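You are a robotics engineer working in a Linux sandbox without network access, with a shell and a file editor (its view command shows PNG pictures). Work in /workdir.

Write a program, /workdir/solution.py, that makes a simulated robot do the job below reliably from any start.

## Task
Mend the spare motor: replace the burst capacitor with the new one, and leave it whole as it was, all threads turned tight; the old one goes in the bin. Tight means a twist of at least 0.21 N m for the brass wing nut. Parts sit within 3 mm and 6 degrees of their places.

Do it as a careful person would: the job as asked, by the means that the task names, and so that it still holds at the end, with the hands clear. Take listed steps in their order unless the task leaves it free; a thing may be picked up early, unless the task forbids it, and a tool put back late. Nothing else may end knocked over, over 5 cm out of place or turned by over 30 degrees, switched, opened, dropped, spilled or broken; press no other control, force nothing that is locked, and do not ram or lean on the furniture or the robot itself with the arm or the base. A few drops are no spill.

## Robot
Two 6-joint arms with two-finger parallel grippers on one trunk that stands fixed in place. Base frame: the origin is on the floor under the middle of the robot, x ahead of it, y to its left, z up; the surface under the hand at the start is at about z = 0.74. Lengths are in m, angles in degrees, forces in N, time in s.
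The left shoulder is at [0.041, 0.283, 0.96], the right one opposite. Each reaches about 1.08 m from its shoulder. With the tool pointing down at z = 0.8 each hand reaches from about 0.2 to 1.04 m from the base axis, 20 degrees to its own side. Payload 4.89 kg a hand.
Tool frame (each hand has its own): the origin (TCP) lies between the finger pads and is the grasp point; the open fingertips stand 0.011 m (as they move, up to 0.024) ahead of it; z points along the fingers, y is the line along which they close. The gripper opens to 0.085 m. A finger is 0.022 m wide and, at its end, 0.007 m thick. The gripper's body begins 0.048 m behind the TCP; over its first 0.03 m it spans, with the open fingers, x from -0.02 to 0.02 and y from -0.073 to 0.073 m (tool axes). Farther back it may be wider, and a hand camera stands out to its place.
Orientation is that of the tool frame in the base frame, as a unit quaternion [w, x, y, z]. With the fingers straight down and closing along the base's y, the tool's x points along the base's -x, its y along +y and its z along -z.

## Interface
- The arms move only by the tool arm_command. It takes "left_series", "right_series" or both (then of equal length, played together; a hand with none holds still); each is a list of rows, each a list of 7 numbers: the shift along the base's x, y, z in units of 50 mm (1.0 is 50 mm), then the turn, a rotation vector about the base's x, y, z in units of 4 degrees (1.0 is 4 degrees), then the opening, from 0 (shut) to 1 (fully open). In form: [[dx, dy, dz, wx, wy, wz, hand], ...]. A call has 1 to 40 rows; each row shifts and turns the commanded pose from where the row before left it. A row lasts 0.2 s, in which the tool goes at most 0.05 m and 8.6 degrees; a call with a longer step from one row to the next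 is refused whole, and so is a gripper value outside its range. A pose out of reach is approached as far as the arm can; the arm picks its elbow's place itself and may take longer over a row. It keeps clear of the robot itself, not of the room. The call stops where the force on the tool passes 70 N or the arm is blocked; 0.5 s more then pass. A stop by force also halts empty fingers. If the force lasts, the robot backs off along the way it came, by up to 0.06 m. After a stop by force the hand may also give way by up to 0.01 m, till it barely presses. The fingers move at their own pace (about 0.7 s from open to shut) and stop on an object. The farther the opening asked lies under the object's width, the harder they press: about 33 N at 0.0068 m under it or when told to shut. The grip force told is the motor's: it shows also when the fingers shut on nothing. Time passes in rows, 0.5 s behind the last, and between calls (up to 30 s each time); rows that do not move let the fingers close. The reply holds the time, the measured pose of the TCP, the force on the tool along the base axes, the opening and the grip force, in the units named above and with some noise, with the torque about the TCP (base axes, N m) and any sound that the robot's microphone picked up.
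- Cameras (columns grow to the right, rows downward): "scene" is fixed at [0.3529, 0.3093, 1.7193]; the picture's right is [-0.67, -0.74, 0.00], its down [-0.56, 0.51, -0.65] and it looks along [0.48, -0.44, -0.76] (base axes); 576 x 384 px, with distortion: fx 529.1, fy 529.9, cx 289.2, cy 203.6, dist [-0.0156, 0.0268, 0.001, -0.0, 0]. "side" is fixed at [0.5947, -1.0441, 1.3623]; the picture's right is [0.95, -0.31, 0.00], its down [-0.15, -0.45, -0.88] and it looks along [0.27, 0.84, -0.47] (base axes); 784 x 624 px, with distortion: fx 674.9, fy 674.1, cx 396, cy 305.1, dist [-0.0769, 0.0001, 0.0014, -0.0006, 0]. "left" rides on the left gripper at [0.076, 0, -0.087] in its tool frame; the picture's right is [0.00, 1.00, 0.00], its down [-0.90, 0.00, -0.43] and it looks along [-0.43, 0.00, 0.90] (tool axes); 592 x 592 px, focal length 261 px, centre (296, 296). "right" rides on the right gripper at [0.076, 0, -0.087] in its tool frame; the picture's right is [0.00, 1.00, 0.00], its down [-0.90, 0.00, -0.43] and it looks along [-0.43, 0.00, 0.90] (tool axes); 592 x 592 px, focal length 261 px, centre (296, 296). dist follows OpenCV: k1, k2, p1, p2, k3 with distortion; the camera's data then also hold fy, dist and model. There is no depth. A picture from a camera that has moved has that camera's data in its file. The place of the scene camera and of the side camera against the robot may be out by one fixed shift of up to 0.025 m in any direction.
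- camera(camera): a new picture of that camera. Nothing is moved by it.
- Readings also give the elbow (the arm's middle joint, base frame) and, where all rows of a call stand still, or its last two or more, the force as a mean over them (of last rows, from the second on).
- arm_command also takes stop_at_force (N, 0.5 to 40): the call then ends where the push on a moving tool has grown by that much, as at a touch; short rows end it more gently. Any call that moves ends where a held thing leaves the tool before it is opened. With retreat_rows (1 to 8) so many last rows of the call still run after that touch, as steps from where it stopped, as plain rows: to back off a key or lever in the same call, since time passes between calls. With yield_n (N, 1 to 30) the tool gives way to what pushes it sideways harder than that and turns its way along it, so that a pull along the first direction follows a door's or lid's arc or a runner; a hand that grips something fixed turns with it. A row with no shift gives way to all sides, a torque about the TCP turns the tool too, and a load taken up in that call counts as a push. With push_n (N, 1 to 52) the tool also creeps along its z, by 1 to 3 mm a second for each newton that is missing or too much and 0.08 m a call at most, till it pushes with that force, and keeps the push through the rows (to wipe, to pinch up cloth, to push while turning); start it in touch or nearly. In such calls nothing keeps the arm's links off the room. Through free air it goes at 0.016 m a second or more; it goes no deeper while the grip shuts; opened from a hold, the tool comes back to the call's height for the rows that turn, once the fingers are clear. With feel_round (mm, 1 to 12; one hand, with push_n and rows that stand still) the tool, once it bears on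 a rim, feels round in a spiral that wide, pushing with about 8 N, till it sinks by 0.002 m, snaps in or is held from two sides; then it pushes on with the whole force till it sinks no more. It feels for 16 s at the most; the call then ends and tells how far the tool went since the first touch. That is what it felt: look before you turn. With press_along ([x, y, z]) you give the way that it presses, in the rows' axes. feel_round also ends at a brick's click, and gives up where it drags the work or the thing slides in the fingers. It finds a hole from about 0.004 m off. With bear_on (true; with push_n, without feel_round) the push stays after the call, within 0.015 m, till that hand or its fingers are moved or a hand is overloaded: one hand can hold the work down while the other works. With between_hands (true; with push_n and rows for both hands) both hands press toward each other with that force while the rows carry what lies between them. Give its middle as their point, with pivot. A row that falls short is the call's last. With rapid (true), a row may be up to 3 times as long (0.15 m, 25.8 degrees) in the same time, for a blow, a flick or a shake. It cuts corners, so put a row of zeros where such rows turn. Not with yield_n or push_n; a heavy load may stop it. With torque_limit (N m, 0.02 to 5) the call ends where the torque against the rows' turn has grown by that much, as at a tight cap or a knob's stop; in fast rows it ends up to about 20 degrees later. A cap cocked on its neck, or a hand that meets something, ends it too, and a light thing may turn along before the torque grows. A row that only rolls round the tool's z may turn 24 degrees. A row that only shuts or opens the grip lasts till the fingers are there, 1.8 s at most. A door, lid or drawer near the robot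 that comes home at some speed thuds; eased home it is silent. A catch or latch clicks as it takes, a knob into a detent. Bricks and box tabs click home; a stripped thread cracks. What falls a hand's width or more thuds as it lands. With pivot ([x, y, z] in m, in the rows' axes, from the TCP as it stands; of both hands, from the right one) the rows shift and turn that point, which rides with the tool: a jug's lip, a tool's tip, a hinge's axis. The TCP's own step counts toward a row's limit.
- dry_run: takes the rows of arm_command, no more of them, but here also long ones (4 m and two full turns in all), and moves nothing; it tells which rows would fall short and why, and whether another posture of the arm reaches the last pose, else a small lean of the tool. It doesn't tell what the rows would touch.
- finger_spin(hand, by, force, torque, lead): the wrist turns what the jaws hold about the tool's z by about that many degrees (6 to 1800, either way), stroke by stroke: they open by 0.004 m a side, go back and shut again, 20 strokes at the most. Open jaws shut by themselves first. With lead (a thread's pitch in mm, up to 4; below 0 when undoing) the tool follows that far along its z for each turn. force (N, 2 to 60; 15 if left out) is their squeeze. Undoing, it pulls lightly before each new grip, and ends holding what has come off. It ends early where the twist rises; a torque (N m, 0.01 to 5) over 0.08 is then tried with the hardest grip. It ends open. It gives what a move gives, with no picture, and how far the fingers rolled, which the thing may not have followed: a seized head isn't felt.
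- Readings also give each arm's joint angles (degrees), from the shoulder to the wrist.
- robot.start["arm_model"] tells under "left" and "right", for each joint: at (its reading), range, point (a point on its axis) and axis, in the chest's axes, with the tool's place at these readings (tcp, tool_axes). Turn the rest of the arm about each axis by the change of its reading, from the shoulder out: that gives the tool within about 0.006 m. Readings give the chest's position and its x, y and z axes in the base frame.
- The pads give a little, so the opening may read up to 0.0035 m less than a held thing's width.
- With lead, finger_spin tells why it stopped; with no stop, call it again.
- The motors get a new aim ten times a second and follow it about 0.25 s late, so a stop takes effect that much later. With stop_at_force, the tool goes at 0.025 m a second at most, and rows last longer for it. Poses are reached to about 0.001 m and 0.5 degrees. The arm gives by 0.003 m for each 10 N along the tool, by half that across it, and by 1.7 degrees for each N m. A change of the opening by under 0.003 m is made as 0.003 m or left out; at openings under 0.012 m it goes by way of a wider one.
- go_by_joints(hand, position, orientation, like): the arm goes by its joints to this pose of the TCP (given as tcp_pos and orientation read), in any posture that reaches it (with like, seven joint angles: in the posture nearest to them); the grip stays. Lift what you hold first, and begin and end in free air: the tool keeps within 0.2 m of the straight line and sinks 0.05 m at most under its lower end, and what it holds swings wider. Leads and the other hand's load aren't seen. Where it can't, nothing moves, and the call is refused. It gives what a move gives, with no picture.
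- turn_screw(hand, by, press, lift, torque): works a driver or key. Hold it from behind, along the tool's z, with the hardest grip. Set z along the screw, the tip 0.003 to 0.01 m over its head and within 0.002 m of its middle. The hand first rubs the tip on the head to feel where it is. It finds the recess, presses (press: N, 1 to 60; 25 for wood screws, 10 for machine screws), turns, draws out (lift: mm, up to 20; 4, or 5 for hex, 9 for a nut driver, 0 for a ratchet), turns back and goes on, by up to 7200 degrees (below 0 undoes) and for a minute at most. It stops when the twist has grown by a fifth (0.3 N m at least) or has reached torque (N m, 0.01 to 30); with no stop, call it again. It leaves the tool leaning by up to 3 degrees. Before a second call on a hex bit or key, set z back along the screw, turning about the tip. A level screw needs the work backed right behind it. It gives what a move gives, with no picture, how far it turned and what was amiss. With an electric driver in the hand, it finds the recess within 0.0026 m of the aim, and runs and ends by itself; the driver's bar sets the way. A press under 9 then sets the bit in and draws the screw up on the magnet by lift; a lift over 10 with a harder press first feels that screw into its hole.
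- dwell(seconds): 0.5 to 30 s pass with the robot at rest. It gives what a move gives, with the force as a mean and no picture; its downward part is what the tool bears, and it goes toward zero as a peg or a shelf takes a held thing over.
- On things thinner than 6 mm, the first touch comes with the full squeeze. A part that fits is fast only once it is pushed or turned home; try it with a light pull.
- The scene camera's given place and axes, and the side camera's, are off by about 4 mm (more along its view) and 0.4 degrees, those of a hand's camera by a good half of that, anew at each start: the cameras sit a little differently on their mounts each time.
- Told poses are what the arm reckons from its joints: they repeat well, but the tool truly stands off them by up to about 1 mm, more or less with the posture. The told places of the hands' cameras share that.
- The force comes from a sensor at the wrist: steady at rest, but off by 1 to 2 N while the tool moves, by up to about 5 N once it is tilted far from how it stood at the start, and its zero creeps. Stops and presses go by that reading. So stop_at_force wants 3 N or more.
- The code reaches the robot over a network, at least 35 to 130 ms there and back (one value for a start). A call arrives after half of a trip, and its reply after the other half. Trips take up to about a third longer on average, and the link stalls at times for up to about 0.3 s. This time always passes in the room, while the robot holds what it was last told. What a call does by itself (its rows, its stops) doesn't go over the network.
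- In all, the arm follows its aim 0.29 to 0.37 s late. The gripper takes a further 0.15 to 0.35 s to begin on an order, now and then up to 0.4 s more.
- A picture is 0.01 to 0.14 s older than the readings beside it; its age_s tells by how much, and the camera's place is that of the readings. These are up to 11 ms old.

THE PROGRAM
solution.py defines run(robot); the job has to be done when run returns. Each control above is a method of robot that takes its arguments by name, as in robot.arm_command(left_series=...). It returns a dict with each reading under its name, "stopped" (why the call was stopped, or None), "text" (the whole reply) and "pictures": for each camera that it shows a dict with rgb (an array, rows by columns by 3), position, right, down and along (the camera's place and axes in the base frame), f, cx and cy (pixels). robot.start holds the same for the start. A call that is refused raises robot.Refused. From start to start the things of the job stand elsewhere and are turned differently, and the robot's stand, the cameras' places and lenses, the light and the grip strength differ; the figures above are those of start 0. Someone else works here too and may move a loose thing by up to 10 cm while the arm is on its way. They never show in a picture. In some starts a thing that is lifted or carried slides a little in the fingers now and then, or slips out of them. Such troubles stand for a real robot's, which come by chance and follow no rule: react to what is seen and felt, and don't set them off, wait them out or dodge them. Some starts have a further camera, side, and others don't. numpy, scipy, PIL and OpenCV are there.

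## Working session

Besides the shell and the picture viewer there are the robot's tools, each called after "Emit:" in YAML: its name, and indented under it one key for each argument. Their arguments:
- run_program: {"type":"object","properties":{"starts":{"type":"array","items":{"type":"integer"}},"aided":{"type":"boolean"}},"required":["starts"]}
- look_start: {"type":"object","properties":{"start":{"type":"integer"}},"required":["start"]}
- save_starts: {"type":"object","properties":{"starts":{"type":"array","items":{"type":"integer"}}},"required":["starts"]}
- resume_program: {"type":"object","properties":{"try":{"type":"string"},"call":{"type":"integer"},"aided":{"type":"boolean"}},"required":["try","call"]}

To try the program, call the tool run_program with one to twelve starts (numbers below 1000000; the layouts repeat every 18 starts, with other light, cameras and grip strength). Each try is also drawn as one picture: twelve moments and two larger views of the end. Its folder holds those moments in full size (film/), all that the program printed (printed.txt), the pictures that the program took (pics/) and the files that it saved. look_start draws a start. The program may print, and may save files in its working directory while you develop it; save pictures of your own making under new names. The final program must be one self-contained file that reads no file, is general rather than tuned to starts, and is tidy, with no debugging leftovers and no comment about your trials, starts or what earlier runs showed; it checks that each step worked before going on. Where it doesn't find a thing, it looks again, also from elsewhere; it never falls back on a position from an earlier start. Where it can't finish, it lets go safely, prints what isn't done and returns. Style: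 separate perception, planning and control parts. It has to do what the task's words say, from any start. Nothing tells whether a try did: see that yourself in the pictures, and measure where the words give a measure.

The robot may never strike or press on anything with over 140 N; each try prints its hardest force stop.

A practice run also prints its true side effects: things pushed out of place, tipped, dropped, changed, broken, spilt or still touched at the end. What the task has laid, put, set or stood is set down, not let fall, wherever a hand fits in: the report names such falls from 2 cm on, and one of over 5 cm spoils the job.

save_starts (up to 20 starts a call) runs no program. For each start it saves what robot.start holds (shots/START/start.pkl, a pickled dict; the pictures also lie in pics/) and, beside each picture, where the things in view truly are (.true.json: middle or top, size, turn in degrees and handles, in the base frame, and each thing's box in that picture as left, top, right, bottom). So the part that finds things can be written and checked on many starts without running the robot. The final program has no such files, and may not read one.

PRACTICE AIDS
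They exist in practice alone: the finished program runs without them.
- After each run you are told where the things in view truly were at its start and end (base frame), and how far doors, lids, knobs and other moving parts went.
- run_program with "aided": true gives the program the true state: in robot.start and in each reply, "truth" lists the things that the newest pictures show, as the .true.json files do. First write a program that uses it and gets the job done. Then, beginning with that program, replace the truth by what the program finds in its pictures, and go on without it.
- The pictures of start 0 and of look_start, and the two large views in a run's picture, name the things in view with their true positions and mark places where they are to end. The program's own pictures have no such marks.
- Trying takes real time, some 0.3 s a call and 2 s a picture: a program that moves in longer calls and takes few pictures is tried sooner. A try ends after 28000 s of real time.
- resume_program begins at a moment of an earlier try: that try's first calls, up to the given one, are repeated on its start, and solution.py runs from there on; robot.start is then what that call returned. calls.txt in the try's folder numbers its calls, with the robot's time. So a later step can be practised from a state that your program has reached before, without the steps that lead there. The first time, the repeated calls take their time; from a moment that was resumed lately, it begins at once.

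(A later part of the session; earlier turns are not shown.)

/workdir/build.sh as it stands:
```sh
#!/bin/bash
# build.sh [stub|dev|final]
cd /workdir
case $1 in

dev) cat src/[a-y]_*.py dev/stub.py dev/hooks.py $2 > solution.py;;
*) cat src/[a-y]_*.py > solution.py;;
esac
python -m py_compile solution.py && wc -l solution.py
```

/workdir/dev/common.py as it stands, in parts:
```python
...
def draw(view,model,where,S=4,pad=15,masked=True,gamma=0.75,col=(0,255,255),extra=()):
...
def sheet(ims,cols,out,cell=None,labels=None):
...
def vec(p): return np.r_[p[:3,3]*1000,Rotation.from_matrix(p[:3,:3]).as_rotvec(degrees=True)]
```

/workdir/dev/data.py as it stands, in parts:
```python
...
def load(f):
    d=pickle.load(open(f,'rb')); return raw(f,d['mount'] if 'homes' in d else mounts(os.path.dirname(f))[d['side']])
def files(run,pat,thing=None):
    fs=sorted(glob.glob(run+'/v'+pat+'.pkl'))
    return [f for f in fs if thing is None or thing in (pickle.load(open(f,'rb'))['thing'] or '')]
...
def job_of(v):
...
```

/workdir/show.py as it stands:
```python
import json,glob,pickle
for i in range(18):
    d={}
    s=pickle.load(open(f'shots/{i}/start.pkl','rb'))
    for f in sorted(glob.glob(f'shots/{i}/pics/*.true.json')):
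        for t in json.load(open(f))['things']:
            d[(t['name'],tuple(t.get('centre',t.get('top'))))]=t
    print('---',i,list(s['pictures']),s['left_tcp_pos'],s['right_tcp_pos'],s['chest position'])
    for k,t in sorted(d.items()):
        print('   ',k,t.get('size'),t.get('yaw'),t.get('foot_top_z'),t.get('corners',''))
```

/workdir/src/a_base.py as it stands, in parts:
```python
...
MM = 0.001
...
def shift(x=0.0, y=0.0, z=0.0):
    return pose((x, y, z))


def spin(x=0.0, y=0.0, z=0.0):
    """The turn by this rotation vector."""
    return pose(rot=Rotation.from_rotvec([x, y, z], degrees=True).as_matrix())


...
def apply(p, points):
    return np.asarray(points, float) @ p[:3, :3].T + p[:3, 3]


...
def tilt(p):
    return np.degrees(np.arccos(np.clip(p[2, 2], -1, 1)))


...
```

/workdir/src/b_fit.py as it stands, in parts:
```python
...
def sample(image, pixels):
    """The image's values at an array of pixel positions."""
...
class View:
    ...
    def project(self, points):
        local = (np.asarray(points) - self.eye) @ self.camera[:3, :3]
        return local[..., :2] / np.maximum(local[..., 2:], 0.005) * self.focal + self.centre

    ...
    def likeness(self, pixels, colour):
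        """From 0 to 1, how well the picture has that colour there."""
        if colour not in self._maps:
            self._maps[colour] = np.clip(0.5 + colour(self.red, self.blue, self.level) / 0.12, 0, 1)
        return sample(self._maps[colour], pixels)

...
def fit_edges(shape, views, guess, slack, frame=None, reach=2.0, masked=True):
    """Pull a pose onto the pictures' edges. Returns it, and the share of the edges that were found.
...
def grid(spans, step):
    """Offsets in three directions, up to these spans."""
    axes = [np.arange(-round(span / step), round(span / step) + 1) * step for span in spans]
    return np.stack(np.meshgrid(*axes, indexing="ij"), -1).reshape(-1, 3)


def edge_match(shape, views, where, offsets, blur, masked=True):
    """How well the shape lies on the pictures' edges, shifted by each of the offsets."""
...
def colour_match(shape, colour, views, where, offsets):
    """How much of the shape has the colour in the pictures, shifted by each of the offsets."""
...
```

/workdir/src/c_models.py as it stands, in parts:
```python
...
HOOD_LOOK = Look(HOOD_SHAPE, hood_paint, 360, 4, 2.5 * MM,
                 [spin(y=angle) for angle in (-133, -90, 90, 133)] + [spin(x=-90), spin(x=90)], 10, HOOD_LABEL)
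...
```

```bash
cd /workdir && cat src/h_job.py; cat dev/hooks.py dev/stub.py dev/mk.py dev/lg.sh
```

```text
# ======================================================================================
# Control: the job
# ======================================================================================

TIGHTENING_TWIST = 0.36     # N m; the nuts need 0.21
ATTEMPTS = 6


class Job(Worker):
    def __init__(self, robot):
        super().__init__(robot)
        self.nuts, self.terminals = {}, {}
        self.hood = self.old = self.new = self.bin = None

    def steps(self):
        """What is to be done, in order, as (description, action) pairs."""
        return [("find the motor", self.find_motor),
                ("find the new capacitor and the bin", self.survey),
                ("take off the right wing nut", lambda: self.remove_nut(self.nuts["right"])),
                ("take off the left wing nut", lambda: self.remove_nut(self.nuts["left"])),
                ("take off the hood", self.remove_hood),
                ("pull the right terminal", lambda: self.unplug(self.terminals["right"])),
                ("pull the left terminal", lambda: self.unplug(self.terminals["left"])),
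                ("put the burst capacitor in the bin", self.scrap_old),
                ("seat the new capacitor", self.seat_new),
                ("push on the right terminal", lambda: self.plug(self.terminals["right"])),
                ("push on the left terminal", lambda: self.plug(self.terminals["left"])),
                ("put the hood back", self.fit_hood),
                ("tighten the right wing nut", lambda: self.fit_nut(self.nuts["right"])),
                ("tighten the left wing nut", lambda: self.fit_nut(self.nuts["left"])),
                ("check that both wing nuts stay tight", self.go_round)]

    # ---- taking stock ----

    def find_motor(self):
        self.bench, views = None, []
        for side in self.hands:
            self.use(side)
            self.calibrate()
        for x, y in ((0.75, 0.12), (0.7, 0.35), (0.55, 0.15)):
            for side in (-1, 1):
                views += self.views_of((x, side * y, TABLE_HEIGHT + NUT_SEAT), 0.42, [0], 18)
            unit = find_unit(views)
            if unit is not None:
                break
        else:
            raise Trouble("the motor is not to be seen")
        self.set_up(unit)
        views = self.views_of(apply(self.hood.pose, (0, 0, 0.04)), 0.2, (60, -60, 0))
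        hood = adjusted(self.hood, views, 8 * MM, 4, rise=8 * MM)
        if hood is None:
            raise Trouble("the hood does not show clearly")
        self.set_up(raised(hood, -HOOD_SEAT))

    def set_up(self, unit):
        """Model the bench with the unit at this pose and all its parts fitted."""
        for name, side, look in (("right", -1, GREEN_TERMINAL_LOOK), ("left", 1, BLACK_TERMINAL_LOOK)):
            self.nuts[name] = Thing(f"{name} wing nut", NUT, NUT_LOOK, unit @ shift(0, side * STUD_Y, NUT_SEAT), side)
            self.terminals[name] = Thing(f"{name} terminal", TERMINAL, look, unit @ shift(0, side * TAB_Y, TERMINAL_SEAT), side)
        self.hood = Thing("hood", HOOD, HOOD_LOOK, unit @ shift(z=HOOD_SEAT))
        self.old = Thing("burst capacitor", CAPACITOR, OLD_CAPACITOR_LOOK, unit @ shift(z=CAPACITOR_SEAT))
        self.new = Thing("new capacitor", CAPACITOR, NEW_CAPACITOR_LOOK)
        self.new.home = self.old.home
        self.bin = Thing("bin", BIN, BIN_LOOK)
        self.bench = Bench(unit, [*self.nuts.values(), *self.terminals.values(), self.hood, self.old, self.new, self.bin])

    def survey(self):
        views = self.overview()
        self.bench.free_table = FreeTable(views, self.bench.unit)
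        for thing in (self.bin, self.new):
            thing.pose = find(thing, views, self.bench, place(self.bench.unit), (0.3, 0.55))
            self.examine(thing)

    # ---- the wing nuts ----

    def regrip_nut(self, foot, back):
        """Open, turn the wrist back, and grip the nut again, whose foot is at that point."""
        hand, grasp = self.hand, next(NUT.grasps())[1]
        hand.load = Load(hand.load.thing, shift(z=hand.load.grip[2, 3]) @ FINGERS_DOWN)
        hand.play([NUT.opening, *hand.rolled(back)])
        hand.aim, hand.load = hand.pose, Load(hand.load.thing, inverse(grasp))
        hand.play([upright(foot, lean_and_yaw(hand.aim)[1]) @ grasp, None, 0.0], 1)
        if not hand.holds(NUT):
            raise Trouble(f"the jaws missed the {hand.load.thing.name}")

    def unscrew(self):
        """Undo the held nut by half turns until it comes free."""
        hand, nut = self.hand, self.hand.load.thing
        foot = place(nut.pose)
        for stroke in range(30):
            before = place(nut.pose)
            angle = 180 if stroke else max(90 - hand.reach.roll(hand.pose), 5)
            hand.play(hand.rolled(angle, pitch=THREAD_PITCH), 1)
            foot[2] += angle / 360 * THREAD_PITCH
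            if stroke in (1, 2):
                foot[:2] = (before + place(nut.pose))[:2] / 2
                nut.home = pose((*foot[:2], nut.home[2, 3]), nut.home[:3, :3])
            if foot[2] - nut.home[2, 3] > 3.5 * MM and hand.comes_free():
                return
            self.regrip_nut(foot, -180)
        raise Trouble(f"the {nut.name} does not come off")

    def run_down(self):
        """Turn the held nut down its stud by half turns until it bears on the hood."""
        hand, nut = self.hand, self.hand.load.thing
        foot = place(nut.pose)
        for stroke in range(30):
            before = place(nut.pose)
            angle = -180 if stroke else min(-80 - hand.reach.roll(hand.pose), -5)
            push = {"push_n": 5} if stroke < 2 else {}
            if hand.play(hand.rolled(angle, 15, THREAD_PITCH), 1, torque_limit=0.12, **push):
                break
            if stroke < 2 and angle < -170:
                foot[:2] = (before + place(nut.pose))[:2] / 2
            if stroke == 3 and hand.comes_free():
                self.lift()
                raise Trouble(f"the {nut.name} does not take its thread")
            foot[2] = (foot[2] + angle / 360 * THREAD_PITCH + nut.pose[2, 3]) / 2
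            self.regrip_nut(foot, 180)
        if nut.height > 4 * MM:
            raise Trouble(f"the {nut.name} does not run down")

    def tighten(self):
        """Turn the held nut in small steps until it is tight; tells False if it runs freely instead."""
        hand, twists = self.hand, [0.0]
        while len(twists) < 15 or (len(twists) < 80 and max(twists[-15:]) > 0.12):
            if hand.reach.roll(hand.pose) < -160:
                self.regrip_nut(place(hand.load.thing.pose), 180)
            hand.play(hand.rolled(-3 if twists[-1] < 0.25 else -1.5), 3)
            twists.append(hand.twist)
            if np.mean(twists[-2:]) >= TIGHTENING_TWIST:
                return True
        return False

    def remove_nut(self, nut):
        self.examine(nut)
        if nut.at_home:
            self.take(nut, [(0, nut.pose)])
            self.unscrew()
            self.lift()
            self.park()
        elif not self.bench.is_on_table(nut):
            self.move_aside(nut)

    def fit_nut(self, nut):
        goals = [(abs(yaw) / 90, nut.home @ spin(z=yaw)) for yaw in range(-120, 121, 30)]
        self.make_ready(nut, goals)
        if nut.has_entered:
            self.take(nut, [(0, nut.pose)])
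        else:
            self.take(nut, goals)
            hand, grip = self.hand, self.hand.load.grip
            yaw = hand.reach.bearing(tool_down(place(nut.home))) + 100
            self.insert(nut.home @ spin(z=yaw - lean_and_yaw(hand.tool_for(nut.home))[1]), 4)
            if has_slid(grip, hand.load) or not hand.holds(NUT):
                raise Trouble(f"the {nut.name} slid in the fingers")
            hand.press(5)
            self.run_down()
        for _ in range(3):
            if self.tighten():
                self.let_go()
                return self.check_seated(nut)
            self.run_down()
        raise Trouble(f"the {nut.name} does not get tight")

    def go_round(self):
        """Tightening one nut eases the other, so go over them in turn until one hardly gives."""
        for nut in 3 * list(self.nuts.values()):
            before = heading(nut.pose)
            self.fit_nut(nut)
            if abs(wrap(heading(nut.pose) - before, 180)) < 8:
                return
        raise Trouble("the wing nuts do not stay tight")

    # ---- the hood ----

    def remove_hood(self):
        hood = self.hood
        self.examine(hood)
        if hood.at_home:
            self.take(hood, [(0, hood.pose)])
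            if hood.is_seated:
                hood.home = upright((*place(hood.pose)[:2], hood.home[2, 3]), heading(hood.pose))
            self.lift()
            self.park()
        elif not self.bench.is_on_table(hood):
            self.move_aside(hood)

    def fit_hood(self):
        hood = self.hood
        self.make_ready(hood, [(0, hood.home)])
        if not hood.is_seated:
            self.insert(self.take(hood, [(0, hood.home)]), 6)
            self.let_go()
            self.check_seated(hood)

    # ---- the terminals ----

    def unplug(self, terminal):
        places = self.bench.board_places(terminal)
        if terminal.astray or not terminal.at_home:
            self.make_ready(terminal, places)
        if min(gap(terminal.pose, where)[0] for _, where in places) < 0.02:
            return
        if self.bench.choose_grasp(self.reaches, terminal, places) is None:
            self.examine(self.new)
            self.move_aside(self.new)
        where = self.take(terminal, places)
        self.lift()
        self.set_down(where)

    def plug(self, terminal):
        terminal.home = self.new.pose @ shift(0, terminal.side * TAB_Y, TERMINAL_SEAT - CAPACITOR_SEAT)
        if terminal.astray or not terminal.at_home:
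            self.make_ready(terminal, [(0, terminal.home)])
        seat = self.take(terminal, [(0, terminal.home)])
        self.hand.heard.clear()
        self.insert(seat, 4)
        for force in (20, 30, 40, 50):
            self.hand.press(force)
            if "snap" in self.hand.heard:
                return self.let_go()
        raise Trouble(f"the {terminal.name} did not snap home")

    # ---- the capacitors ----

    def scrap_old(self):
        old, bench = self.old, self.bench
        self.examine(self.bin)
        if old.astray or not old.at_home:
            self.examine(old)
        if bench.in_bin(old.pose):
            return
        if not old.at_home:
            self.make_ready(old, bin_places(self.bin.pose))
        where = self.take(old, bin_places(self.bin.pose))
        self.lift()
        view = self.bring(where, bench.lift(old, where))
        seen = find(self.bin, [view], bench, place(self.bin.pose), (0.12, 0.12))
        if seen is None:
            raise Trouble("the bin is not where it was")
        self.bin.pose = seen
        where = bench.choose_goal(self.hand.reach, old, inverse(self.hand.load.grip), bin_places(seen))[1]
        if where is None:
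            raise Trouble("the bin is out of this hand's reach")
        self.set_down(where)
        self.examine(old)
        if not bench.in_bin(old.pose):
            raise Trouble("the burst capacitor is not in the bin")

    def find_key(self):
        """Measure which way the new capacitor's key points."""
        new, views = self.new, []
        for yaws in ((-110, 0, 110), (140, 55, -55)):
            views += self.views_of(apply(new.pose, middle_of(new.look)), 0.22, yaws, 0)
            where = adjusted(new, views, 3 * MM, 0)
            if where is None:
                raise Trouble("the new capacitor is not where it was")
            where, sureness = turned_to_key(views, where)
            new.pose = fit_edges(new.look.shape, views, where, (MM, MM, 0, 0, 0, 3))[0]
            if sureness > 0.7:
                break

    def seat_new(self):
        new = self.new
        self.make_ready(new, [(0, new.home)])
        if not new.is_seated:
            if not new.at_home:
                self.find_key()
            self.insert(self.take(new, [(0, new.home)]), 8, (0, 0, 4, -4, 8, -8))
            self.let_go()
            self.check_seated(new)


def attempt(job, action, troubles):
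    """Try an action a few times, clearing up in between. Returns the last trouble if it never works."""
    last = None
    for _ in range(ATTEMPTS):
        try:
            if last:
                job.recover()
            action()
            return None
        except troubles as trouble:
            last = trouble
    return last


def run(robot):
    job, troubles = Job(robot), (Trouble, robot.Refused)
    steps = job.steps()
    for number, (_, action) in enumerate(steps):
        trouble = attempt(job, action, troubles)
        if trouble:
            print(f"Stopped because {trouble}. Not done: {'; '.join(text for text, _ in steps[number:])}.")
            attempt(job, job.recover, troubles)
            break
    attempt(job, job.leave, troubles)

# ---- development hooks ----
import pickle,sys,traceback,time as _time
np.set_printoptions(suppress=True,linewidth=220)
_LOG=open('log.txt','w'); _N=[0]; _JOB=[None]
def log(*a): print(*a,file=_LOG,flush=True)
def _v(p): return None if p is None else f"{np.round(place(p)*1000,1)} y{heading(p):.1f} t{tilt(p):.0f}"
def _who():
    f=sys._getframe(2); names=[]; thing=None
    while f:
        n=f.f_code.co_name
        if n not in ('<lambda>','run','play','move','go','<module>','_command','<listcomp>','_play','f') and 'self' in f.f_locals and isinstance(f.f_locals['self'],(Worker,Hand)): names.append(n)
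        t=f.f_locals.get('thing') or f.f_locals.get('nut') or f.f_locals.get('terminal') or f.f_locals.get('new')
        if thing is None and isinstance(t,Thing): thing=t
        f=f.f_back
    return names[::-1],thing
_cmd0=Hand._command
def _cmd(self,steps,**o):
    n=len(self.heard); r=_cmd0(self,steps,**o); R=self.reading; s=self.side; l,y=lean_and_yaw(self.pose)
    h=f"h={((self.pose@self.load.grip)[2,3]-self.load.thing.home[2,3])*1000:.1f}" if self.load else ''
    log(f"{R['time']:.0f} {s[0]} {'>'.join(_who()[0])} p={np.round(place(self.pose)*1000,1)} e={np.round((place(self.pose)-place(self.aim))*1000,1)} yaw={y:.1f} lean={np.round(l[:2],1)} F={R[s+'_wrist_force']} Mz={self.twist} w={self.width*1000:.1f} {h}",self.heard[n:] or '',(r or '').split('hand): ')[-1][:60])
    return r
Hand._command=_cmd
_look0=Hand.look
class _Tap:
    def __init__(s,robot): s.robot=robot
    def camera(s,**k): s.reply=s.robot.camera(**k); return s.reply
def _look(self):
    robot=self.robot; self.robot=tap=_Tap(robot)
    try: v=_look0(self)
    finally: self.robot=robot
    v.truth=tap.reply.get('truth') or []
    names,thing=_who(); thing=self.load.thing if self.load else thing; B=_JOB[0].bench
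    names=[n for n in names if n!='views_of']
    _N[0]+=1; v.name=name=f"{_N[0]:03d}_{self.side[0]}_{'-'.join(names[:1]+names[1:][-1:])}"
    cv2.imwrite('v'+name+'.png',v.rgb[:,:,::-1])
    pickle.dump(dict(f=v.focal,tool=v.tool,opening=v.opening,side=self.side,truth=v.truth,names=names,time=self.reading['time'],mount=self.mount,
        thing=thing and thing.name,guess=thing and thing.pose,grip=self.load and self.load.grip,
        known={t.name:t.pose for t in B.things} if B else None,homes={t.name:t.home for t in B.things} if B else None,astray=thing and thing.astray,unit=B and B.unit),open('v'+name+'.pkl','wb'))
    log('  LOOK',name,thing and thing.name,[(t.get('centre',t.get('top')),t.get('yaw'),t.get('tilt')) for t in v.truth if thing and tname(thing) in t['name'] and 'leaflet' not in t['name']] or '')
    return v
Hand.look=_look
_init0=Job.__init__
def _init(self,robot): _JOB[0]=self; _init0(self,robot)
Job.__init__=_init
_tinit=Trouble.__init__
def _trouble(self,*a): log('  TROUBLE',*a); print('  trouble:',str(a[0])[:110],round(max(h.reading['time'] for h in _JOB[0].hands.values()))); _tinit(self,*a)
Trouble.__init__=_trouble
_S=[]
def _wrap(name,show):
    f=globals()[name]
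    def g(*a,**k):
        t0=_time.process_time(); r=f(*a,**k); show(r,_time.process_time()-t0,*a,**k); return r
    globals()[name]=g
def _err(thing,views,r):
    p=r is not None and truth_of(thing,views,r)
    if p is None or p is False: return ''
    d=apply(r,middle_of(thing.look))-apply(p,middle_of(thing.look))
    return f"ERR {np.round(d*1000,1)} {wrap(heading(r)-heading(p),thing.look.period):.1f}"
def _scores(): s=[round(float(x),2) for x in _S]; _S.clear(); return s
_wrap('search',lambda r,t,*a,**k:_S.append(r[1]))
_wrap('find',lambda r,t,thing,views,b,c,sp:log('  find',thing.name,sp,_v(r),_scores()[:14],f'{t:.1f}s',_err(thing,views,r)))
_wrap('adjusted',lambda r,t,thing,views,*a,**k:log('  adjusted',thing.name,_v(r),_scores(),f'{t:.1f}s',_err(thing,views,r)))
_wrap('held',lambda r,t,load,view:log('  held',load.thing.name,np.round((place(r)-place(load.grip))*1000,1),round(gap(r,load.grip)[1],1),_scores(),f'{t:.1f}s',_err(load.thing,[view],view.tool@r)))
_wrap('find_unit',lambda r,t,views:log('  unit',_v(r),_scores(),f'{t:.1f}s'))
_wrap('find_mount',lambda r,t,view:log('  mount',r is not None and np.round(place(r)*1000,1)))
_wrap('turned_to_key',lambda r,t,*a:log('  key',_v(r[0]),round(r[1],2)))
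_attempt0=attempt
def attempt(job,action,troubles):
    try: r=_attempt0(job,action,troubles)
    except Exception: log(traceback.format_exc()); raise
    return r

# ---- state saving, resuming and practice drops ----
RESUME=None; DROPS={}; SEED=0; LAST=99; _CALLS=[0]; _STEP=[0]; _DROPPED={}; _TRY={}
class _Count:
    def __init__(s,robot): s._r=robot; s.start=robot.start; s.Refused=robot.Refused
    def __getattr__(s,n):
        f=getattr(s._r,n)
        def g(**k):
            r=f(**k); _CALLS[0]+=1; return r
        return g
_steps0=Job.steps
def _steps(self):
    first=0
    if RESUME:
        import base64,zlib
        d=pickle.loads(zlib.decompress(base64.b64decode(RESUME))); first=d['step']; _CALLS[0]=d['call']
        self.set_up(d['unit']); ft=self.bench.free_table=FreeTable.__new__(FreeTable); ft.__dict__.update(d['free'])
        if not hasattr(ft,'back'): ft.back=ft.corner@shift(0.49,0.1)
        for t in self.bench.things: t.pose,t.home,t.astray=d['things'][t.name]
        for s,h in self.hands.items(): h.mount=d['mounts'][s]; h.opening=d['openings'][s]
        self.hand=self.hands[d['side']]
    def saving(k,text,action):
        def f():
            _TRY[k]=_TRY.get(k,-1)+1; _STEP[0]=k; n=k+20*_TRY[k]; log('STEP',k,text,'call',_CALLS[0],'state',n)
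            if k>1: pickle.dump(dict(step=k,call=_CALLS[0],unit=self.bench.unit,free=self.bench.free_table.__dict__,things={t.name:(t.pose,t.home,t.astray) for t in self.bench.things},
                    mounts={s:h.mount for s,h in self.hands.items()},openings={s:h.opening for s,h in self.hands.items()},side=self.hand.side),open(f'state{n:02d}.pk','wb'))
            action()
        return text,f
    return [saving(k,*s) for k,s in enumerate(_steps0(self))][first:LAST+1]
Job.steps=_steps
_run0=run; _RNG=[None]; _PLAN=[None]
def run(robot):
    _RNG[0]=np.random.default_rng([SEED,int(abs(sum(robot.start['right_tcp_pos']))*1e4),int(robot.start['pictures']['left']['rgb'].sum()%99991) if 'left' in robot.start.get('pictures',{}) else 0])
    _run0(_Count(robot))
_play0=Hand.play
def _play(self,steps,rest=0,**o):
    steps=list(steps); names=_who()[0]; k=_STEP[0]
    if self.load and not o and 'bring' in names and 'creep' not in names and 'recover' not in names and len(steps)>3 and _DROPPED.get(k,0)<DROPS.get(k,0) and self.load.thing.name in STEP_THING.get(k,self.load.thing.name) and 'move_aside' not in names:
        _DROPPED[k]=_DROPPED.get(k,0)+1; n=int((FRACS.pop(0) if FRACS else _RNG[0].random())*len(steps))
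        w=self.width+0.008; _play0(self,steps[:n]+[w,None,None,None,None]); log('  DROP',self.load.thing.name,_v(self.pose@self.load.grip),f'row {n}/{len(steps)}','unit frame',np.round(apply(inverse(_JOB[0].bench.unit),place(self.pose@self.load.grip))*1000))
        print('  drop',self.load.thing.name,np.round(apply(inverse(_JOB[0].bench.unit),place(self.pose@self.load.grip))*1000))
        return _play0(self,[0.0],1)
    return _play0(self,steps,rest,**o)
STEP_THING={5:'right terminal',6:'left terminal'}; FRACS=[]
Hand.play=_play

# ---- truth stubs ----
TN={NUT:'wing nut',HOOD:'hood',BIN:'scrap tray'}
def tname(thing):
    if thing.part is TERMINAL: return ('green' if thing.side<0 else 'black')+' push-on'
    return TN.get(thing.part,thing.name)
def tpose(t):
    n=t['name']
    if 'tray' in n: return upright(np.array(t['top'])-(0,0,BIN_FLOOR),t['yaw'])
    c=np.array(t['centre']); h=t['size'][2]
    if 'nut' in n: return upright(c-(0,0,h/2),t['yaw'])
    p=upright(c-(0,0,h/2),t['yaw']+90)
    return p@shift(x=0.002) if 'capacitor' in n else p
def truth_of(thing,views,near=None):
    near=thing.pose if near is None else near
    for v in views[::-1]:
        c=[tpose(t) for t in v.truth if tname(thing) in t['name'] and 'leaflet' not in t['name']]
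        if c:
            p=min(c,key=lambda p:0 if near is None else gap(p,near)[0])
            if thing.part is NUT and near is not None and abs(wrap(heading(p)-heading(near)))>90: p=p@spin(z=180)
            return p
"""mk.py [RUN STEP] 'settings' : dev build with settings, optionally resuming RUN at STEP"""
import sys,pickle,zlib,base64,os
a=sys.argv[1:]; out=a[-1]+'\n'
if len(a)==3:
    raw=open(f'/workdir/runs/{a[0]}/state{int(a[1]):02d}.pk','rb').read()
    out+=f'RESUME={base64.b64encode(zlib.compress(raw))!r}\n'; print('try',a[0],'call',pickle.loads(raw)['call'])
open('/workdir/dev/extra.py','w').write(out); os.system('/workdir/build.sh dev dev/extra.py')
#!/bin/bash
# lg.sh RUN PATTERN N : short log from the first match on
awk "/$2/{f=1} f" /workdir/runs/$1/log.txt | grep -v "travel p=\|run_down\|tighten p=\|unscrew" | sed -E 's/ e=\[[^]]*\]//; s/Mz=[-0-9.]+ //; s/the force on the tool changed.*/TOUCH/; s/(fit_nut|make_ready|move_aside)>//g' | cut -c1-${4:-190} | head -${3:-40}
```

```bash
cd /workdir && ./build.sh final && cat dev/data.py dev/common.py dev/show.py dev/ed.py && ls runs | tail -5
```

```text
1927 solution.py
exec(open('/workdir/dev/common.py').read())
exec(open('/workdir/dev/stub.py').read())
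def runs(pat): return sorted(r for r in glob.glob(f'/workdir/runs/{pat}_start*') if glob.glob(r+'/v001*.pkl'))
RUNS=runs('01[5-7]')
def raw(f,mount=CAMERA_MOUNT):
    d=pickle.load(open(f,'rb')); im=cv2.imread(f[:-3]+'png')[:,:,::-1]
    v=View(dict(rgb=im,f=d['f'],cx=296,cy=296),d['tool'],mount,d['opening'])
    v.truth=d['truth']; v.d=d; v.name=f.split('/')[-2]+'/'+f.split('/')[-1][:-4]; return v
_M={}
def mounts(run):
    c=run+'/mounts.pkl'
    if run not in _M:
        if not os.path.exists(c):
            m={}
            for f in sorted(glob.glob(run+'/v00[12]*.pkl')):
                v=raw(f); m[v.d['side']]=find_mount(v)
            pickle.dump(m,open(c,'wb'))
        _M[run]=pickle.load(open(c,'rb'))
    return _M[run]
def load(f):
    d=pickle.load(open(f,'rb')); return raw(f,d['mount'] if 'homes' in d else mounts(os.path.dirname(f))[d['side']])
def files(run,pat,thing=None):
    fs=sorted(glob.glob(run+'/v'+pat+'.pkl'))
    return [f for f in fs if thing is None or thing in (pickle.load(open(f,'rb'))['thing'] or '')]
def true(v,name,near=None):
    c=[t for t in v.truth if name in t['name'] and 'leaflet' not in t['name'] and 'lead' not in t['name']]
    if not c: return None
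    t=min(c,key=lambda t:0 if near is None else gap(tpose(t),near)[0]); v.t=t
    return tpose(t)
def job_of(v):
    j=Job.__new__(Job); j.nuts={}; j.terminals={}; j.set_up(v.d['unit'])
    for t in j.bench.things:
        t.pose=v.d['known'][t.name]
        if 'homes' in v.d: t.home=v.d['homes'][t.name]
    j.by={t.name:t for t in j.bench.things}; j.thing=j.by.get(v.d['thing'])
    if j.thing: j.thing.astray=bool(v.d.get('astray'))
    return j
import sys,pickle,glob,os,json,time
for _f in sorted(glob.glob('/workdir/src/[a-y]_*.py')): exec(compile(open(_f).read(),_f,'exec'))
np.set_printoptions(suppress=True,precision=2,linewidth=200)
def cam_pose(p): return pose(p['position'],np.array([p['right'],p['down'],p['along']]).T)
def draw(view,model,where,S=4,pad=15,masked=True,gamma=0.75,col=(0,255,255),extra=()):
    e=model.edges_from(apply(inverse(where),view.eye)); px,n=edge_pixels(view,e,where)
    ok=view.shows(px)>0.9 if masked else np.ones(len(px),bool)
    inb=((px>0)&(px<view.size)).all(1)
    if not inb.any(): return np.zeros((50,50,3),np.uint8)
    lo=np.maximum(px[inb].min(0)-pad,0).astype(int); hi=np.minimum(px[inb].max(0)+pad,view.size).astype(int)
    im=(255*(view.rgb[lo[1]:hi[1],lo[0]:hi[0],::-1]/255.)**gamma).astype(np.uint8)
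    im=cv2.resize(im,None,fx=S,fy=S,interpolation=cv2.INTER_CUBIC)
    for p,o in zip(px,ok):
        q=(p-lo+0.5)*S
        cv2.circle(im,(int(q[0]),int(q[1])),1 if S>2.5 else 0,col if o else (255,0,255),-1)
    return im
def sheet(ims,cols,out,cell=None,labels=None):
    if cell:
        ims=[cv2.resize(i,None,fx=min(cell[0]/i.shape[1],cell[1]/i.shape[0]),fy=min(cell[0]/i.shape[1],cell[1]/i.shape[0]),interpolation=cv2.INTER_AREA) for i in ims]
    h=max(i.shape[0] for i in ims); w=max(i.shape[1] for i in ims); rows=(len(ims)+cols-1)//cols
    M=np.zeros((rows*h,cols*w,3),np.uint8)
    for k,i in enumerate(ims):
        M[k//cols*h:k//cols*h+i.shape[0],k%cols*w:k%cols*w+i.shape[1]]=i
        if labels: cv2.putText(M,str(labels[k]),(k%cols*w+3,k//cols*h+12),0,0.42,(255,255,0),1)
    cv2.imwrite('/workdir/v/'+out+'.png',M)
def vec(p): return np.r_[p[:3,3]*1000,Rotation.from_matrix(p[:3,:3]).as_rotvec(degrees=True)]
exec(open('/workdir/dev/data.py').read())
# show.py RUN n1 n2 ... : crops around the middle of these views
run='/workdir/runs/'+sys.argv[1]; ims=[];L=[]
for n in sys.argv[2:]:
    f=glob.glob(f'{run}/v{int(n):03d}*.png')[0]; im=cv2.imread(f)[60:420,116:476]
    ims.append(cv2.resize((255*(im/255.)**0.8).astype(np.uint8),(600,600),interpolation=cv2.INTER_CUBIC)); L.append(os.path.basename(f))
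sheet(ims,min(3,len(ims)),'a',labels=L)
def edit(p,*pairs):
    p='/workdir/src/'+p; s=open(p).read()
    for a,b in pairs:
        assert s.count(a)==1,(p,a,s.count(a))
        s=s.replace(a,b)
    open(p,'w').write(s)
def cut(p,a,b,new):
    p='/workdir/src/'+p; s=open(p).read(); i=s.index(a); j=s.index(b,i) if b else len(s); open(p,'w').write(s[:i]+new+s[j:])
034_start2
035_start2
036_start2
037_start2
038_start2
```

Emit:
run_program:
  starts: [100,101,102,103]

```text
start 100: the program ran to its end; ended at 1257 s after 515 calls; force stops 0; side effects: none; picture: runs/039_start100/film.png
truly, at the start (base frame, m): new capacitor middle [0.726, -0.028, 0.789], turned -70.0 degrees; green terminal hood middle [0.805, 0.0, 0.881], turned -90.0 degrees; brass wing nut middle [0.805, 0.056, 0.9], turned -90.0 degrees; brass wing nut middle [0.805, -0.056, 0.9], turned -90.0 degrees; burst capacitor middle [0.803, 0.0, 0.813], turned -90.0 degrees; scrap tray top [0.905, 0.336, 0.744], turned -71.0 degrees
truly, at the end (base frame, m): new capacitor middle [0.803, 0.0, 0.813], turned -90.0 degrees; green terminal hood middle [0.806, 0.0, 0.881], turned -90.0 degrees; brass wing nut middle [0.805, 0.056, 0.9], turned 55.0 degrees; brass wing nut middle [0.805, -0.056, 0.9], turned -98.0 degrees; burst capacitor middle [0.891, 0.36, 0.793], turned -85.0 degrees; scrap tray top [0.905, 0.336, 0.744], turned -71.0 degrees

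start 101: the program ran to its end; ended at 1323 s after 531 calls; force stops 0; side effects: none; picture: runs/039_start101/film.png
truly, at the start (base frame, m): new capacitor middle [0.731, 0.032, 0.789], turned 160.0 degrees; green terminal hood middle [0.855, 0.0, 0.881], turned -90.0 degrees; brass wing nut middle [0.855, 0.056, 0.9], turned -90.0 degrees; brass wing nut middle [0.855, -0.056, 0.9], turned -90.0 degrees; burst capacitor middle [0.853, 0.0, 0.813], turned -90.0 degrees; scrap tray top [0.928, 0.32, 0.744], turned -111.0 degrees
truly, at the end (base frame, m): new capacitor middle [0.853, 0.0, 0.813], turned -89.0 degrees; green terminal hood middle [0.855, -0.001, 0.881], turned -90.0 degrees; brass wing nut middle [0.855, 0.056, 0.9], turned 43.0 degrees; brass wing nut middle [0.855, -0.056, 0.9], turned -96.0 degrees; burst capacitor middle [0.928, 0.319, 0.793], turned -90.0 degrees; scrap tray top [0.928, 0.32, 0.744], turned -111.0 degrees

start 102: the program ran to its end; ended at 1309 s after 535 calls; force stops 0; side effects: none; picture: runs/039_start102/film.png
truly, at the start (base frame, m): new capacitor middle [0.884, -0.492, 0.789], turned -114.0 degrees; green terminal hood middle [0.855, -0.15, 0.881], turned -90.0 degrees; brass wing nut middle [0.855, -0.094, 0.9], turned -90.0 degrees; brass wing nut middle [0.855, -0.206, 0.9], turned -90.0 degrees; burst capacitor middle [0.853, -0.15, 0.813], turned -90.0 degrees; scrap tray top [0.799, 0.121, 0.744], turned -104.0 degrees
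truly, at the end (base frame, m): new capacitor middle [0.853, -0.15, 0.813], turned -90.0 degrees; green terminal hood middle [0.855, -0.151, 0.881], turned -90.0 degrees; black push-on terminal middle [0.855, -0.138, 0.866], turned -91.0 degrees; brass wing nut middle [0.855, -0.094, 0.9], turned -99.0 degrees; brass wing nut middle [0.855, -0.206, 0.9], turned -108.0 degrees; burst capacitor middle [0.8, 0.124, 0.793], turned -135.0 degrees; scrap tray top [0.799, 0.121, 0.744], turned -104.0 degrees

start 103: the program ran to its end; ended at 1375 s after 548 calls; force stops 0; side effects: none; picture: runs/039_start103/film.png
truly, at the start (base frame, m): new capacitor middle [0.691, -0.275, 0.789], turned -169.0 degrees; green terminal hood middle [0.755, -0.05, 0.881], turned -90.0 degrees; brass wing nut middle [0.755, 0.006, 0.9], turned -90.0 degrees; brass wing nut middle [0.755, -0.106, 0.9], turned -90.0 degrees; burst capacitor middle [0.753, -0.05, 0.813], turned -90.0 degrees; scrap tray top [0.797, 0.296, 0.744], turned -99.0 degrees; green motor lead middle [0.81, -0.105, 0.829]
truly, at the end (base frame, m): new capacitor middle [0.753, -0.05, 0.813], turned -90.0 degrees; green terminal hood middle [0.755, -0.05, 0.881], turned -90.0 degrees; brass wing nut middle [0.755, 0.006, 0.9], turned 44.0 degrees; brass wing nut middle [0.755, -0.106, 0.9], turned -105.0 degrees; burst capacitor middle [0.796, 0.295, 0.793], turned -90.0 degrees; scrap tray top [0.797, 0.296, 0.744], turned -99.0 degrees
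```

View /workdir/runs/039_start100/film.png

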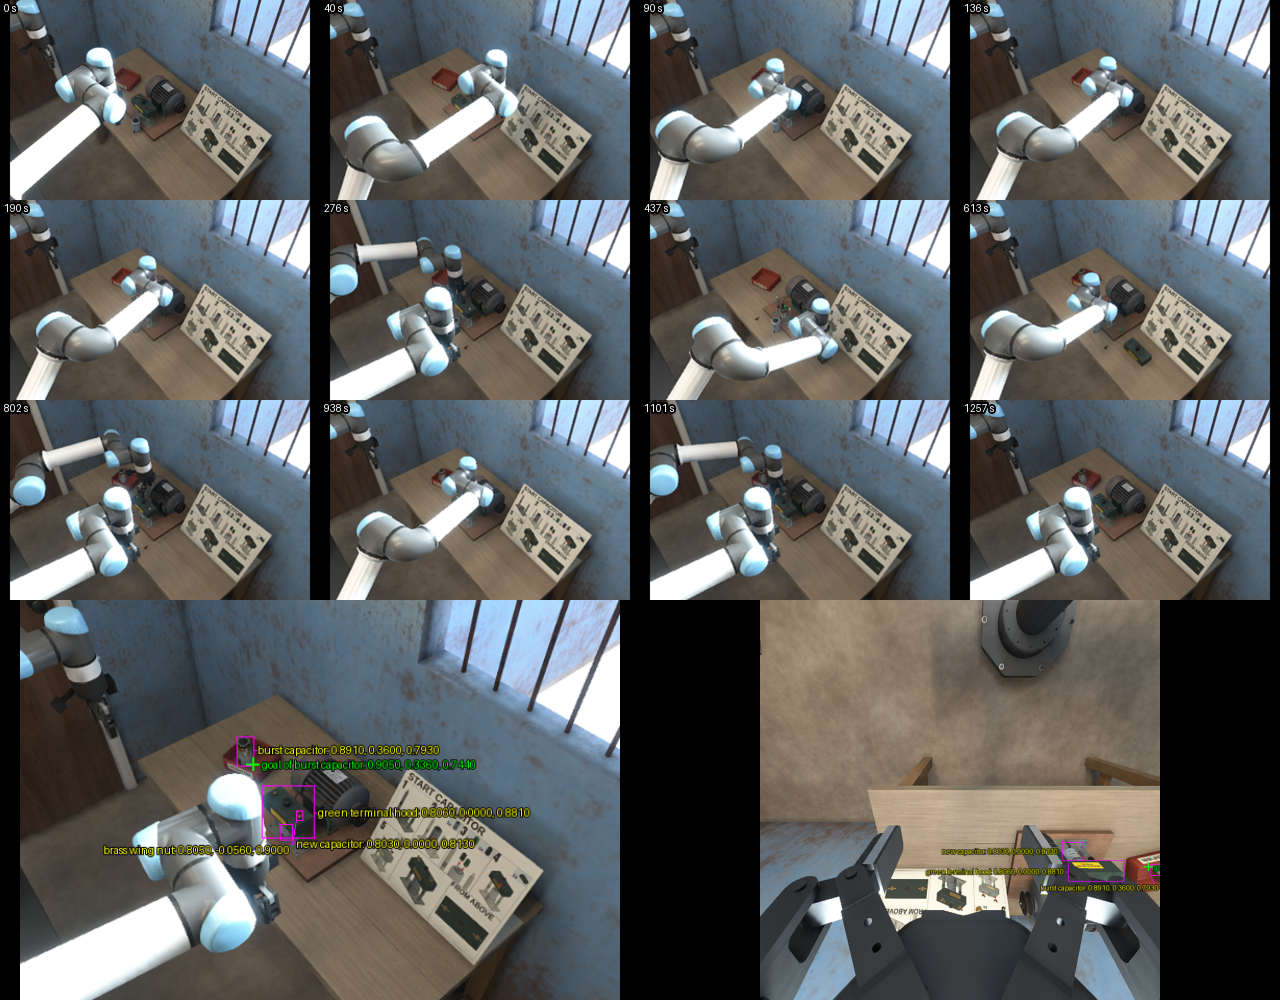

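```bash
cd /workdir && cp solution.py dev/final_039.py; for r in runs/039*; do echo $r; cat $r/printed.txt | head -5; done; ls runs/039_start100 runs/039_start100/film
```

```text
runs/039_start100
runs/039_start101
runs/039_start102
runs/039_start103
runs/039_start100:
calls.txt
film
film.png
pics
printed.txt
solution.py

runs/039_start100/film:
00_0s.png
01_40s.png
02_90s.png
03_136s.png
04_190s.png
05_276s.png
06_437s.png
07_613s.png
08_802s.png
09_938s.png
10_1101s.png
11_1257s.png
```

```bash
cd /workdir && ls runs/038_start2/*.png | xargs -n1 basename | tr '\n' ' '; python dev/show.py 038_start2 15 16 18; grep -n "LOOK 01[5-9]\|find" runs/038_start2/log.txt | cut -c1-260 | tail -12
```

```text
film.png v001_r_fit_hood-examine.png v002_r_fit_hood-examine.png v003_r_fit_hood-tell_sides_apart.png v004_r_fit_hood-grip.png v005_r_fit_hood-examine.png v006_r_fit_hood-examine.png v007_r_fit_hood-examine.png v008_r_fit_hood-examine.png v009_r_fit_hood-grip.png v010_r_fit_hood-bring.png v011_r_fit_hood-examine.png v012_r_fit_hood-examine.png v013_r_fit_hood-tell_sides_apart.png v014_l_fit_hood-grip.png v015_r_fit_hood-examine.png v016_r_fit_hood-examine.png v017_r_fit_hood-overview.png v018_r_fit_hood-overview.png v019_l_fit_hood-overview.png v020_l_fit_hood-overview.png v021_r_fit_hood-overview.png v022_r_fit_hood-overview.png v023_l_fit_hood-overview.png v024_l_fit_hood-overview.png v025_r_fit_hood-overview.png v026_r_fit_hood-overview.png v027_l_fit_hood-overview.png v028_l_fit_hood-overview.png v029_r_fit_hood-examine.png v030_r_fit_hood-examine.png v031_r_fit_hood-overview.png v032_r_fit_hood-overview.png v033_l_fit_hood-overview.png v034_l_fit_hood-overview.png v035_r_fit_hood-overview.png v036_r_fit_hood-overview.png v037_l_fit_hood-overview.png v038_l_fit_hood-overview.png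 v039_r_fit_hood-overview.png v040_r_fit_hood-overview.png v041_l_fit_hood-overview.png v042_l_fit_hood-overview.png v043_r_fit_hood-examine.png v044_r_fit_hood-examine.png v045_r_fit_hood-overview.png v046_r_fit_hood-overview.png v047_l_fit_hood-overview.png v048_l_fit_hood-overview.png v049_r_fit_hood-overview.png v050_r_fit_hood-overview.png v051_l_fit_hood-overview.png v052_l_fit_hood-overview.png v053_r_fit_hood-overview.png v054_r_fit_hood-overview.png v055_l_fit_hood-overview.png v056_l_fit_hood-overview.png v057_r_fit_hood-examine.png v058_r_fit_hood-examine.png v059_r_fit_hood-overview.png v060_r_fit_hood-overview.png v061_l_fit_hood-overview.png v062_l_fit_hood-overview.png v063_r_fit_hood-overview.png v064_r_fit_hood-overview.png v065_l_fit_hood-overview.png v066_l_fit_hood-overview.png v067_r_fit_hood-overview.png v068_r_fit_hood-overview.png v069_l_fit_hood-overview.png v070_l_fit_hood-overview.png v071_r_fit_hood-examine.png v072_r_fit_hood-examine.png v073_r_fit_hood-overview.png v074_r_fit_hood-overview.png v075_l_fit_hood-overview.png v076_l_fit_hood-overview.png v077_r_fit_hood-overview.png v078_r_fit_hood-overview.png v079_l_fit_hood-overview.png v080_l_fit_hood-overview.png v081_r_fit_hood-overview.png v082_r_fit_hood-overview.png v083_l_fit_hood-overview.png v084_l_fit_hood-overview.png v085_r_fit_hood-examine.png v086_r_fit_hood-examine.png v087_r_fit_hood-overview.png v088_r_fit_hood-overview.png v089_l_fit_hood-overview.png v090_l_fit_hood-overview.png v091_r_fit_hood-overview.png v092_r_fit_hood-overview.png v093_l_fit_hood-overview.png v094_l_fit_hood-overview.png v095_r_fit_hood-overview.png v096_r_fit_hood-overview.png v097_l_fit_hood-overview.png v098_l_fit_hood-overview.png v099_r_fit_hood-examine.png v100_r_fit_hood-examine.png v101_r_fit_hood-overview.png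 v102_r_fit_hood-overview.png v103_l_fit_hood-overview.png v104_l_fit_hood-overview.png v105_r_fit_hood-overview.png v106_r_fit_hood-overview.png v107_l_fit_hood-overview.png v108_l_fit_hood-overview.png v109_r_fit_hood-overview.png v110_r_fit_hood-overview.png v111_l_fit_hood-overview.png v112_l_fit_hood-overview.png 271:  find hood (0.3, 0.55) None [0.11, 0.22, 0.2, 0.09, 0.11, 0.11, 0.22, 0.1, 0.09, 0.22, 0.08, 0.11, 0.1, 0.22] 31.3s 
282:  find hood (0.3, 0.55) None [0.09, 0.1, 0.18, 0.08, 0.08, 0.14, 0.09, 0.09, 0.18, 0.08, 0.07, 0.13, 0.09, 0.09] 41.5s 
291:  find hood (0.015, 0.015) None [0.07, 0.08, 0.14, 0.22] 2.6s 
292:  find hood (0.13, 0.13) None [0.1, 0.13, 0.11, 0.09, 0.1, 0.11, 0.13, 0.1, 0.07, 0.13, 0.09, 0.11, 0.09, 0.11] 26.8s 
302:  find hood (0.3, 0.55) None [0.09, 0.0, 0.07, 0.11, 0.08, 0.25, 0.09, 0.0, 0.07, 0.11, 0.08, 0.18, 0.07, 0.0] 41.0s 
313:  find hood (0.3, 0.55) None [0.11, 0.21, 0.1, 0.2, 0.11, 0.11, 0.23, 0.1, 0.1, 0.19, 0.08, 0.11, 0.1, 0.21] 30.0s 
324:  find hood (0.3, 0.55) None [0.1, 0.1, 0.17, 0.08, 0.08, 0.14, 0.1, 0.1, 0.18, 0.08, 0.09, 0.14, 0.09, 0.08] 41.5s 
333:  find hood (0.015, 0.015) None [0.07, 0.08, 0.14, 0.21] 2.6s 
334:  find hood (0.13, 0.13) None [0.1, 0.13, 0.09, 0.09, 0.08, 0.12, 0.1, 0.15, 0.1, 0.12, 0.08, 0.13, 0.09, 0.13] 26.1s 
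344:  find hood (0.3, 0.55) None [0.09, 0.29, 0.08, 0.11, 0.08, 0.1, 0.09, 0.29, 0.07, 0.1, 0.08, 0.11, 0.08, 0.06] 38.8s 
355:  find hood (0.3, 0.55) None [0.21, 0.11, 0.2, 0.1, 0.11, 0.11, 0.23, 0.11, 0.1, 0.19, 0.09, 0.11, 0.1, 0.21] 34.1s 
366:  find hood (0.3, 0.55) None [0.1, 0.1, 0.18, 0.09, 0.08, 0.19, 0.09, 0.09, 0.19, 0.09, 0.08, 0.19, 0.09, 0.09] 40.1s 
```

View /workdir/v/a.png

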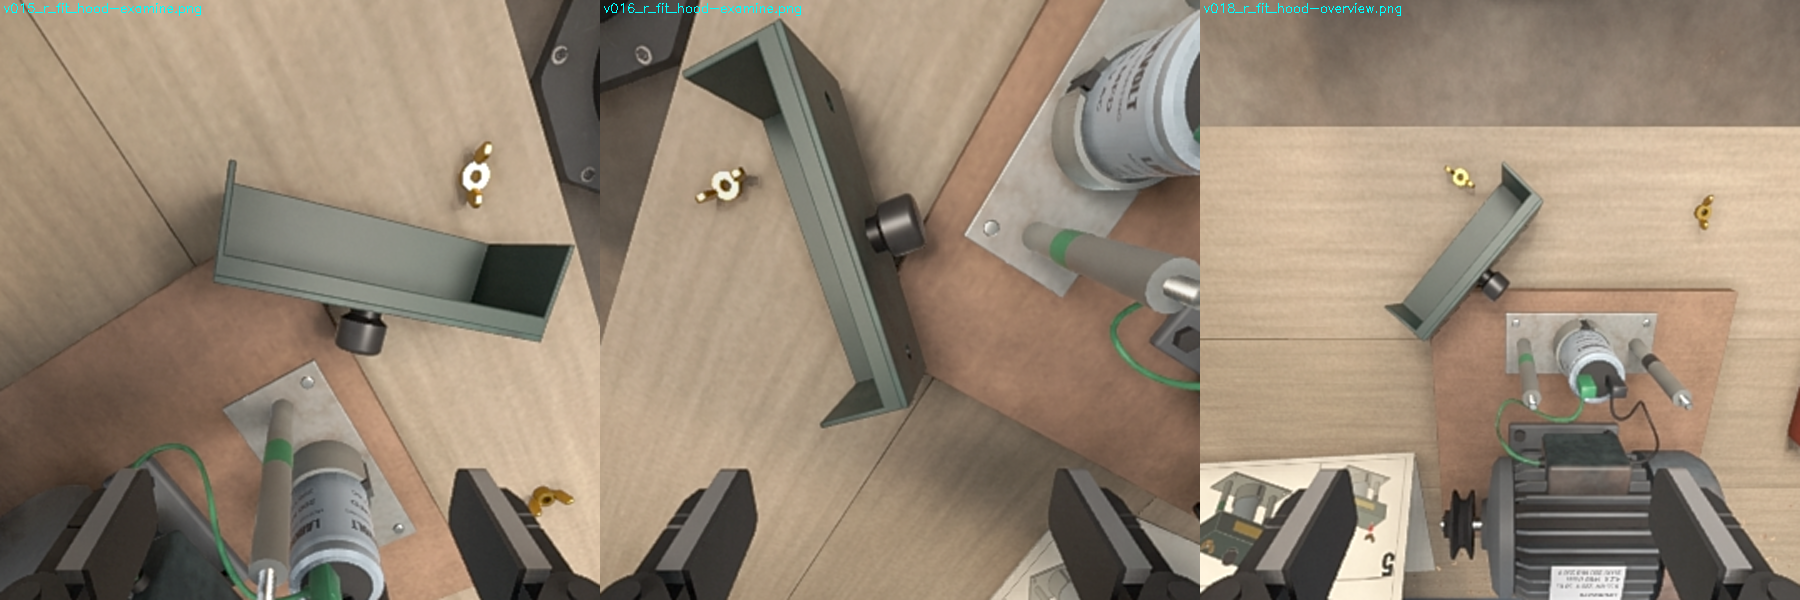

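```bash
cd /workdir && cat > dev/t27.py <<'E'
exec(open('/workdir/dev/data.py').read())
R='/workdir/runs/038_start2'
vs=[load(f) for f in files(R,'01[56]*')]
j=job_of(vs[0]); print([t for t in vs[0].truth if 'hood' in t['name'] and 'leaf' not in t['name']], j.bench.table_z, j.thing.pose)
look=HOOD_LOOK
c=np.array([0.676,-0.102,0.787])
best=[]
for yaw in range(0,360,6):
  for ang in (-98,-90,-82):
   for rx in (-10,0,10):
    t=spin(z=yaw)@spin(x=rx)@spin(y=ang); w=shift(*(c-apply(t,(0,0,0.033))))@t
    off=grid((0.006,0.006,0.006),0.003)
    s=edge_match(look.shape,vs,w,off,2.0); best.append((s.max(),yaw,ang,rx,shift(*off[np.argmax(s)])@w))
best.sort(key=lambda b:-b[0])
for b in best[:3]:
    w,sh=fit_edges(look.shape,vs,b[4],(3*MM,)*3+(5,)*3,reach=3)
    print(b[:4],sh,colour_match(look.shape,look.colour,vs,w,np.zeros((1,3))),vec(w),tilt(w),w[2,:3],apply(w,look.shape.corners)[:,2].min())
w,sh=fit_edges(look.shape,vs,best[0][4],(3*MM,)*3+(5,)*3,reach=3)
pickle.dump(w,open('/workdir/dev/w38.pk','wb'))
for v in vs:
    px=v.project(apply(w,look.shape.core))
    print(np.c_[sample(v.red,px),sample(v.blue,px),sample(v.level,px),v.likeness(px,hood_paint)].T)
sheet([draw(v,look.shape,w,3) for v in vs],2,'a')
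E
python dev/t27.py
```

```text
[{'name': 'green terminal hood', 'centre': [0.676, -0.102, 0.787], 'size': [0.148, 0.064, 0.066], 'yaw': 138.0, 'tilt': 82, 'foot_top_z': [0.74, 0.834]}] 0.7418557274787946 [[ 0.23  0.97  0.    0.71]
 [-0.97  0.23  0.   -0.11]
 [ 0.    0.    1.    0.76]
 [ 0.    0.    0.    1.  ]]
(np.float64(0.49686268937638284), 228, -82, 10) 0.5615163233665672 [0.75] [ 655.39 -127.28  782.83  -87.58  -48.38 -111.43] 80.32632923271862 [0.97 0.15 0.17] 0.7403439631404126
(np.float64(0.41313154581167855), 228, -82, 0) 0.5612360256557573 [0.75] [ 655.38 -127.3   782.78  -87.59  -48.36 -111.39] 80.33860721541355 [0.97 0.15 0.17] 0.7403319340033628
(np.float64(0.33120634599193394), 228, -90, 10) 0.43083378372945075 [0.59] [ 657.22 -124.74  785.33  -94.93  -51.93 -106.61] 87.42630555008016 [0.99 0.16 0.04] 0.7421522607035915
[[-0.1  -0.07 -0.04 -0.06 -0.01 -0.03 -0.02 -0.06 -0.17 -0.11 -0.06 -0.09  0.05 -0.03  0.05 -0.05]
 [-0.11 -0.1  -0.08 -0.09 -0.09 -0.08 -0.08 -0.07 -0.12 -0.1  -0.21 -0.09 -0.13 -0.08 -0.16 -0.07]
 [ 4.18  4.82  4.85  4.88  4.83  4.77  4.64  4.54  3.65  4.75  3.5   4.81  4.71  4.83  4.53  4.56]
 [ 1.    1.    1.    1.    1.    1.    1.    1.    1.    1.    0.96  1.    0.48  1.    0.51  1.  ]]
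[[-0.09  0.11 -0.02  0.1  -0.04  0.11 -0.05  0.14 -0.01 -0.1   0.14 -0.06  0.13 -0.06  0.11 -0.11]
 [-0.11 -0.17 -0.1  -0.17 -0.11 -0.16 -0.1  -0.16 -0.16 -0.12 -0.19 -0.1  -0.19 -0.1  -0.22 -0.1 ]
 [ 3.98  4.17  4.79  4.08  4.59  3.97  4.4   3.9   3.77  4.61  5.01  4.7   4.98  4.68  4.28  4.53]
 [ 1.    0.    1.    0.1   1.    0.01  1.    0.    0.97  1.    0.    1.    0.    1.    0.03  1.  ]]
```

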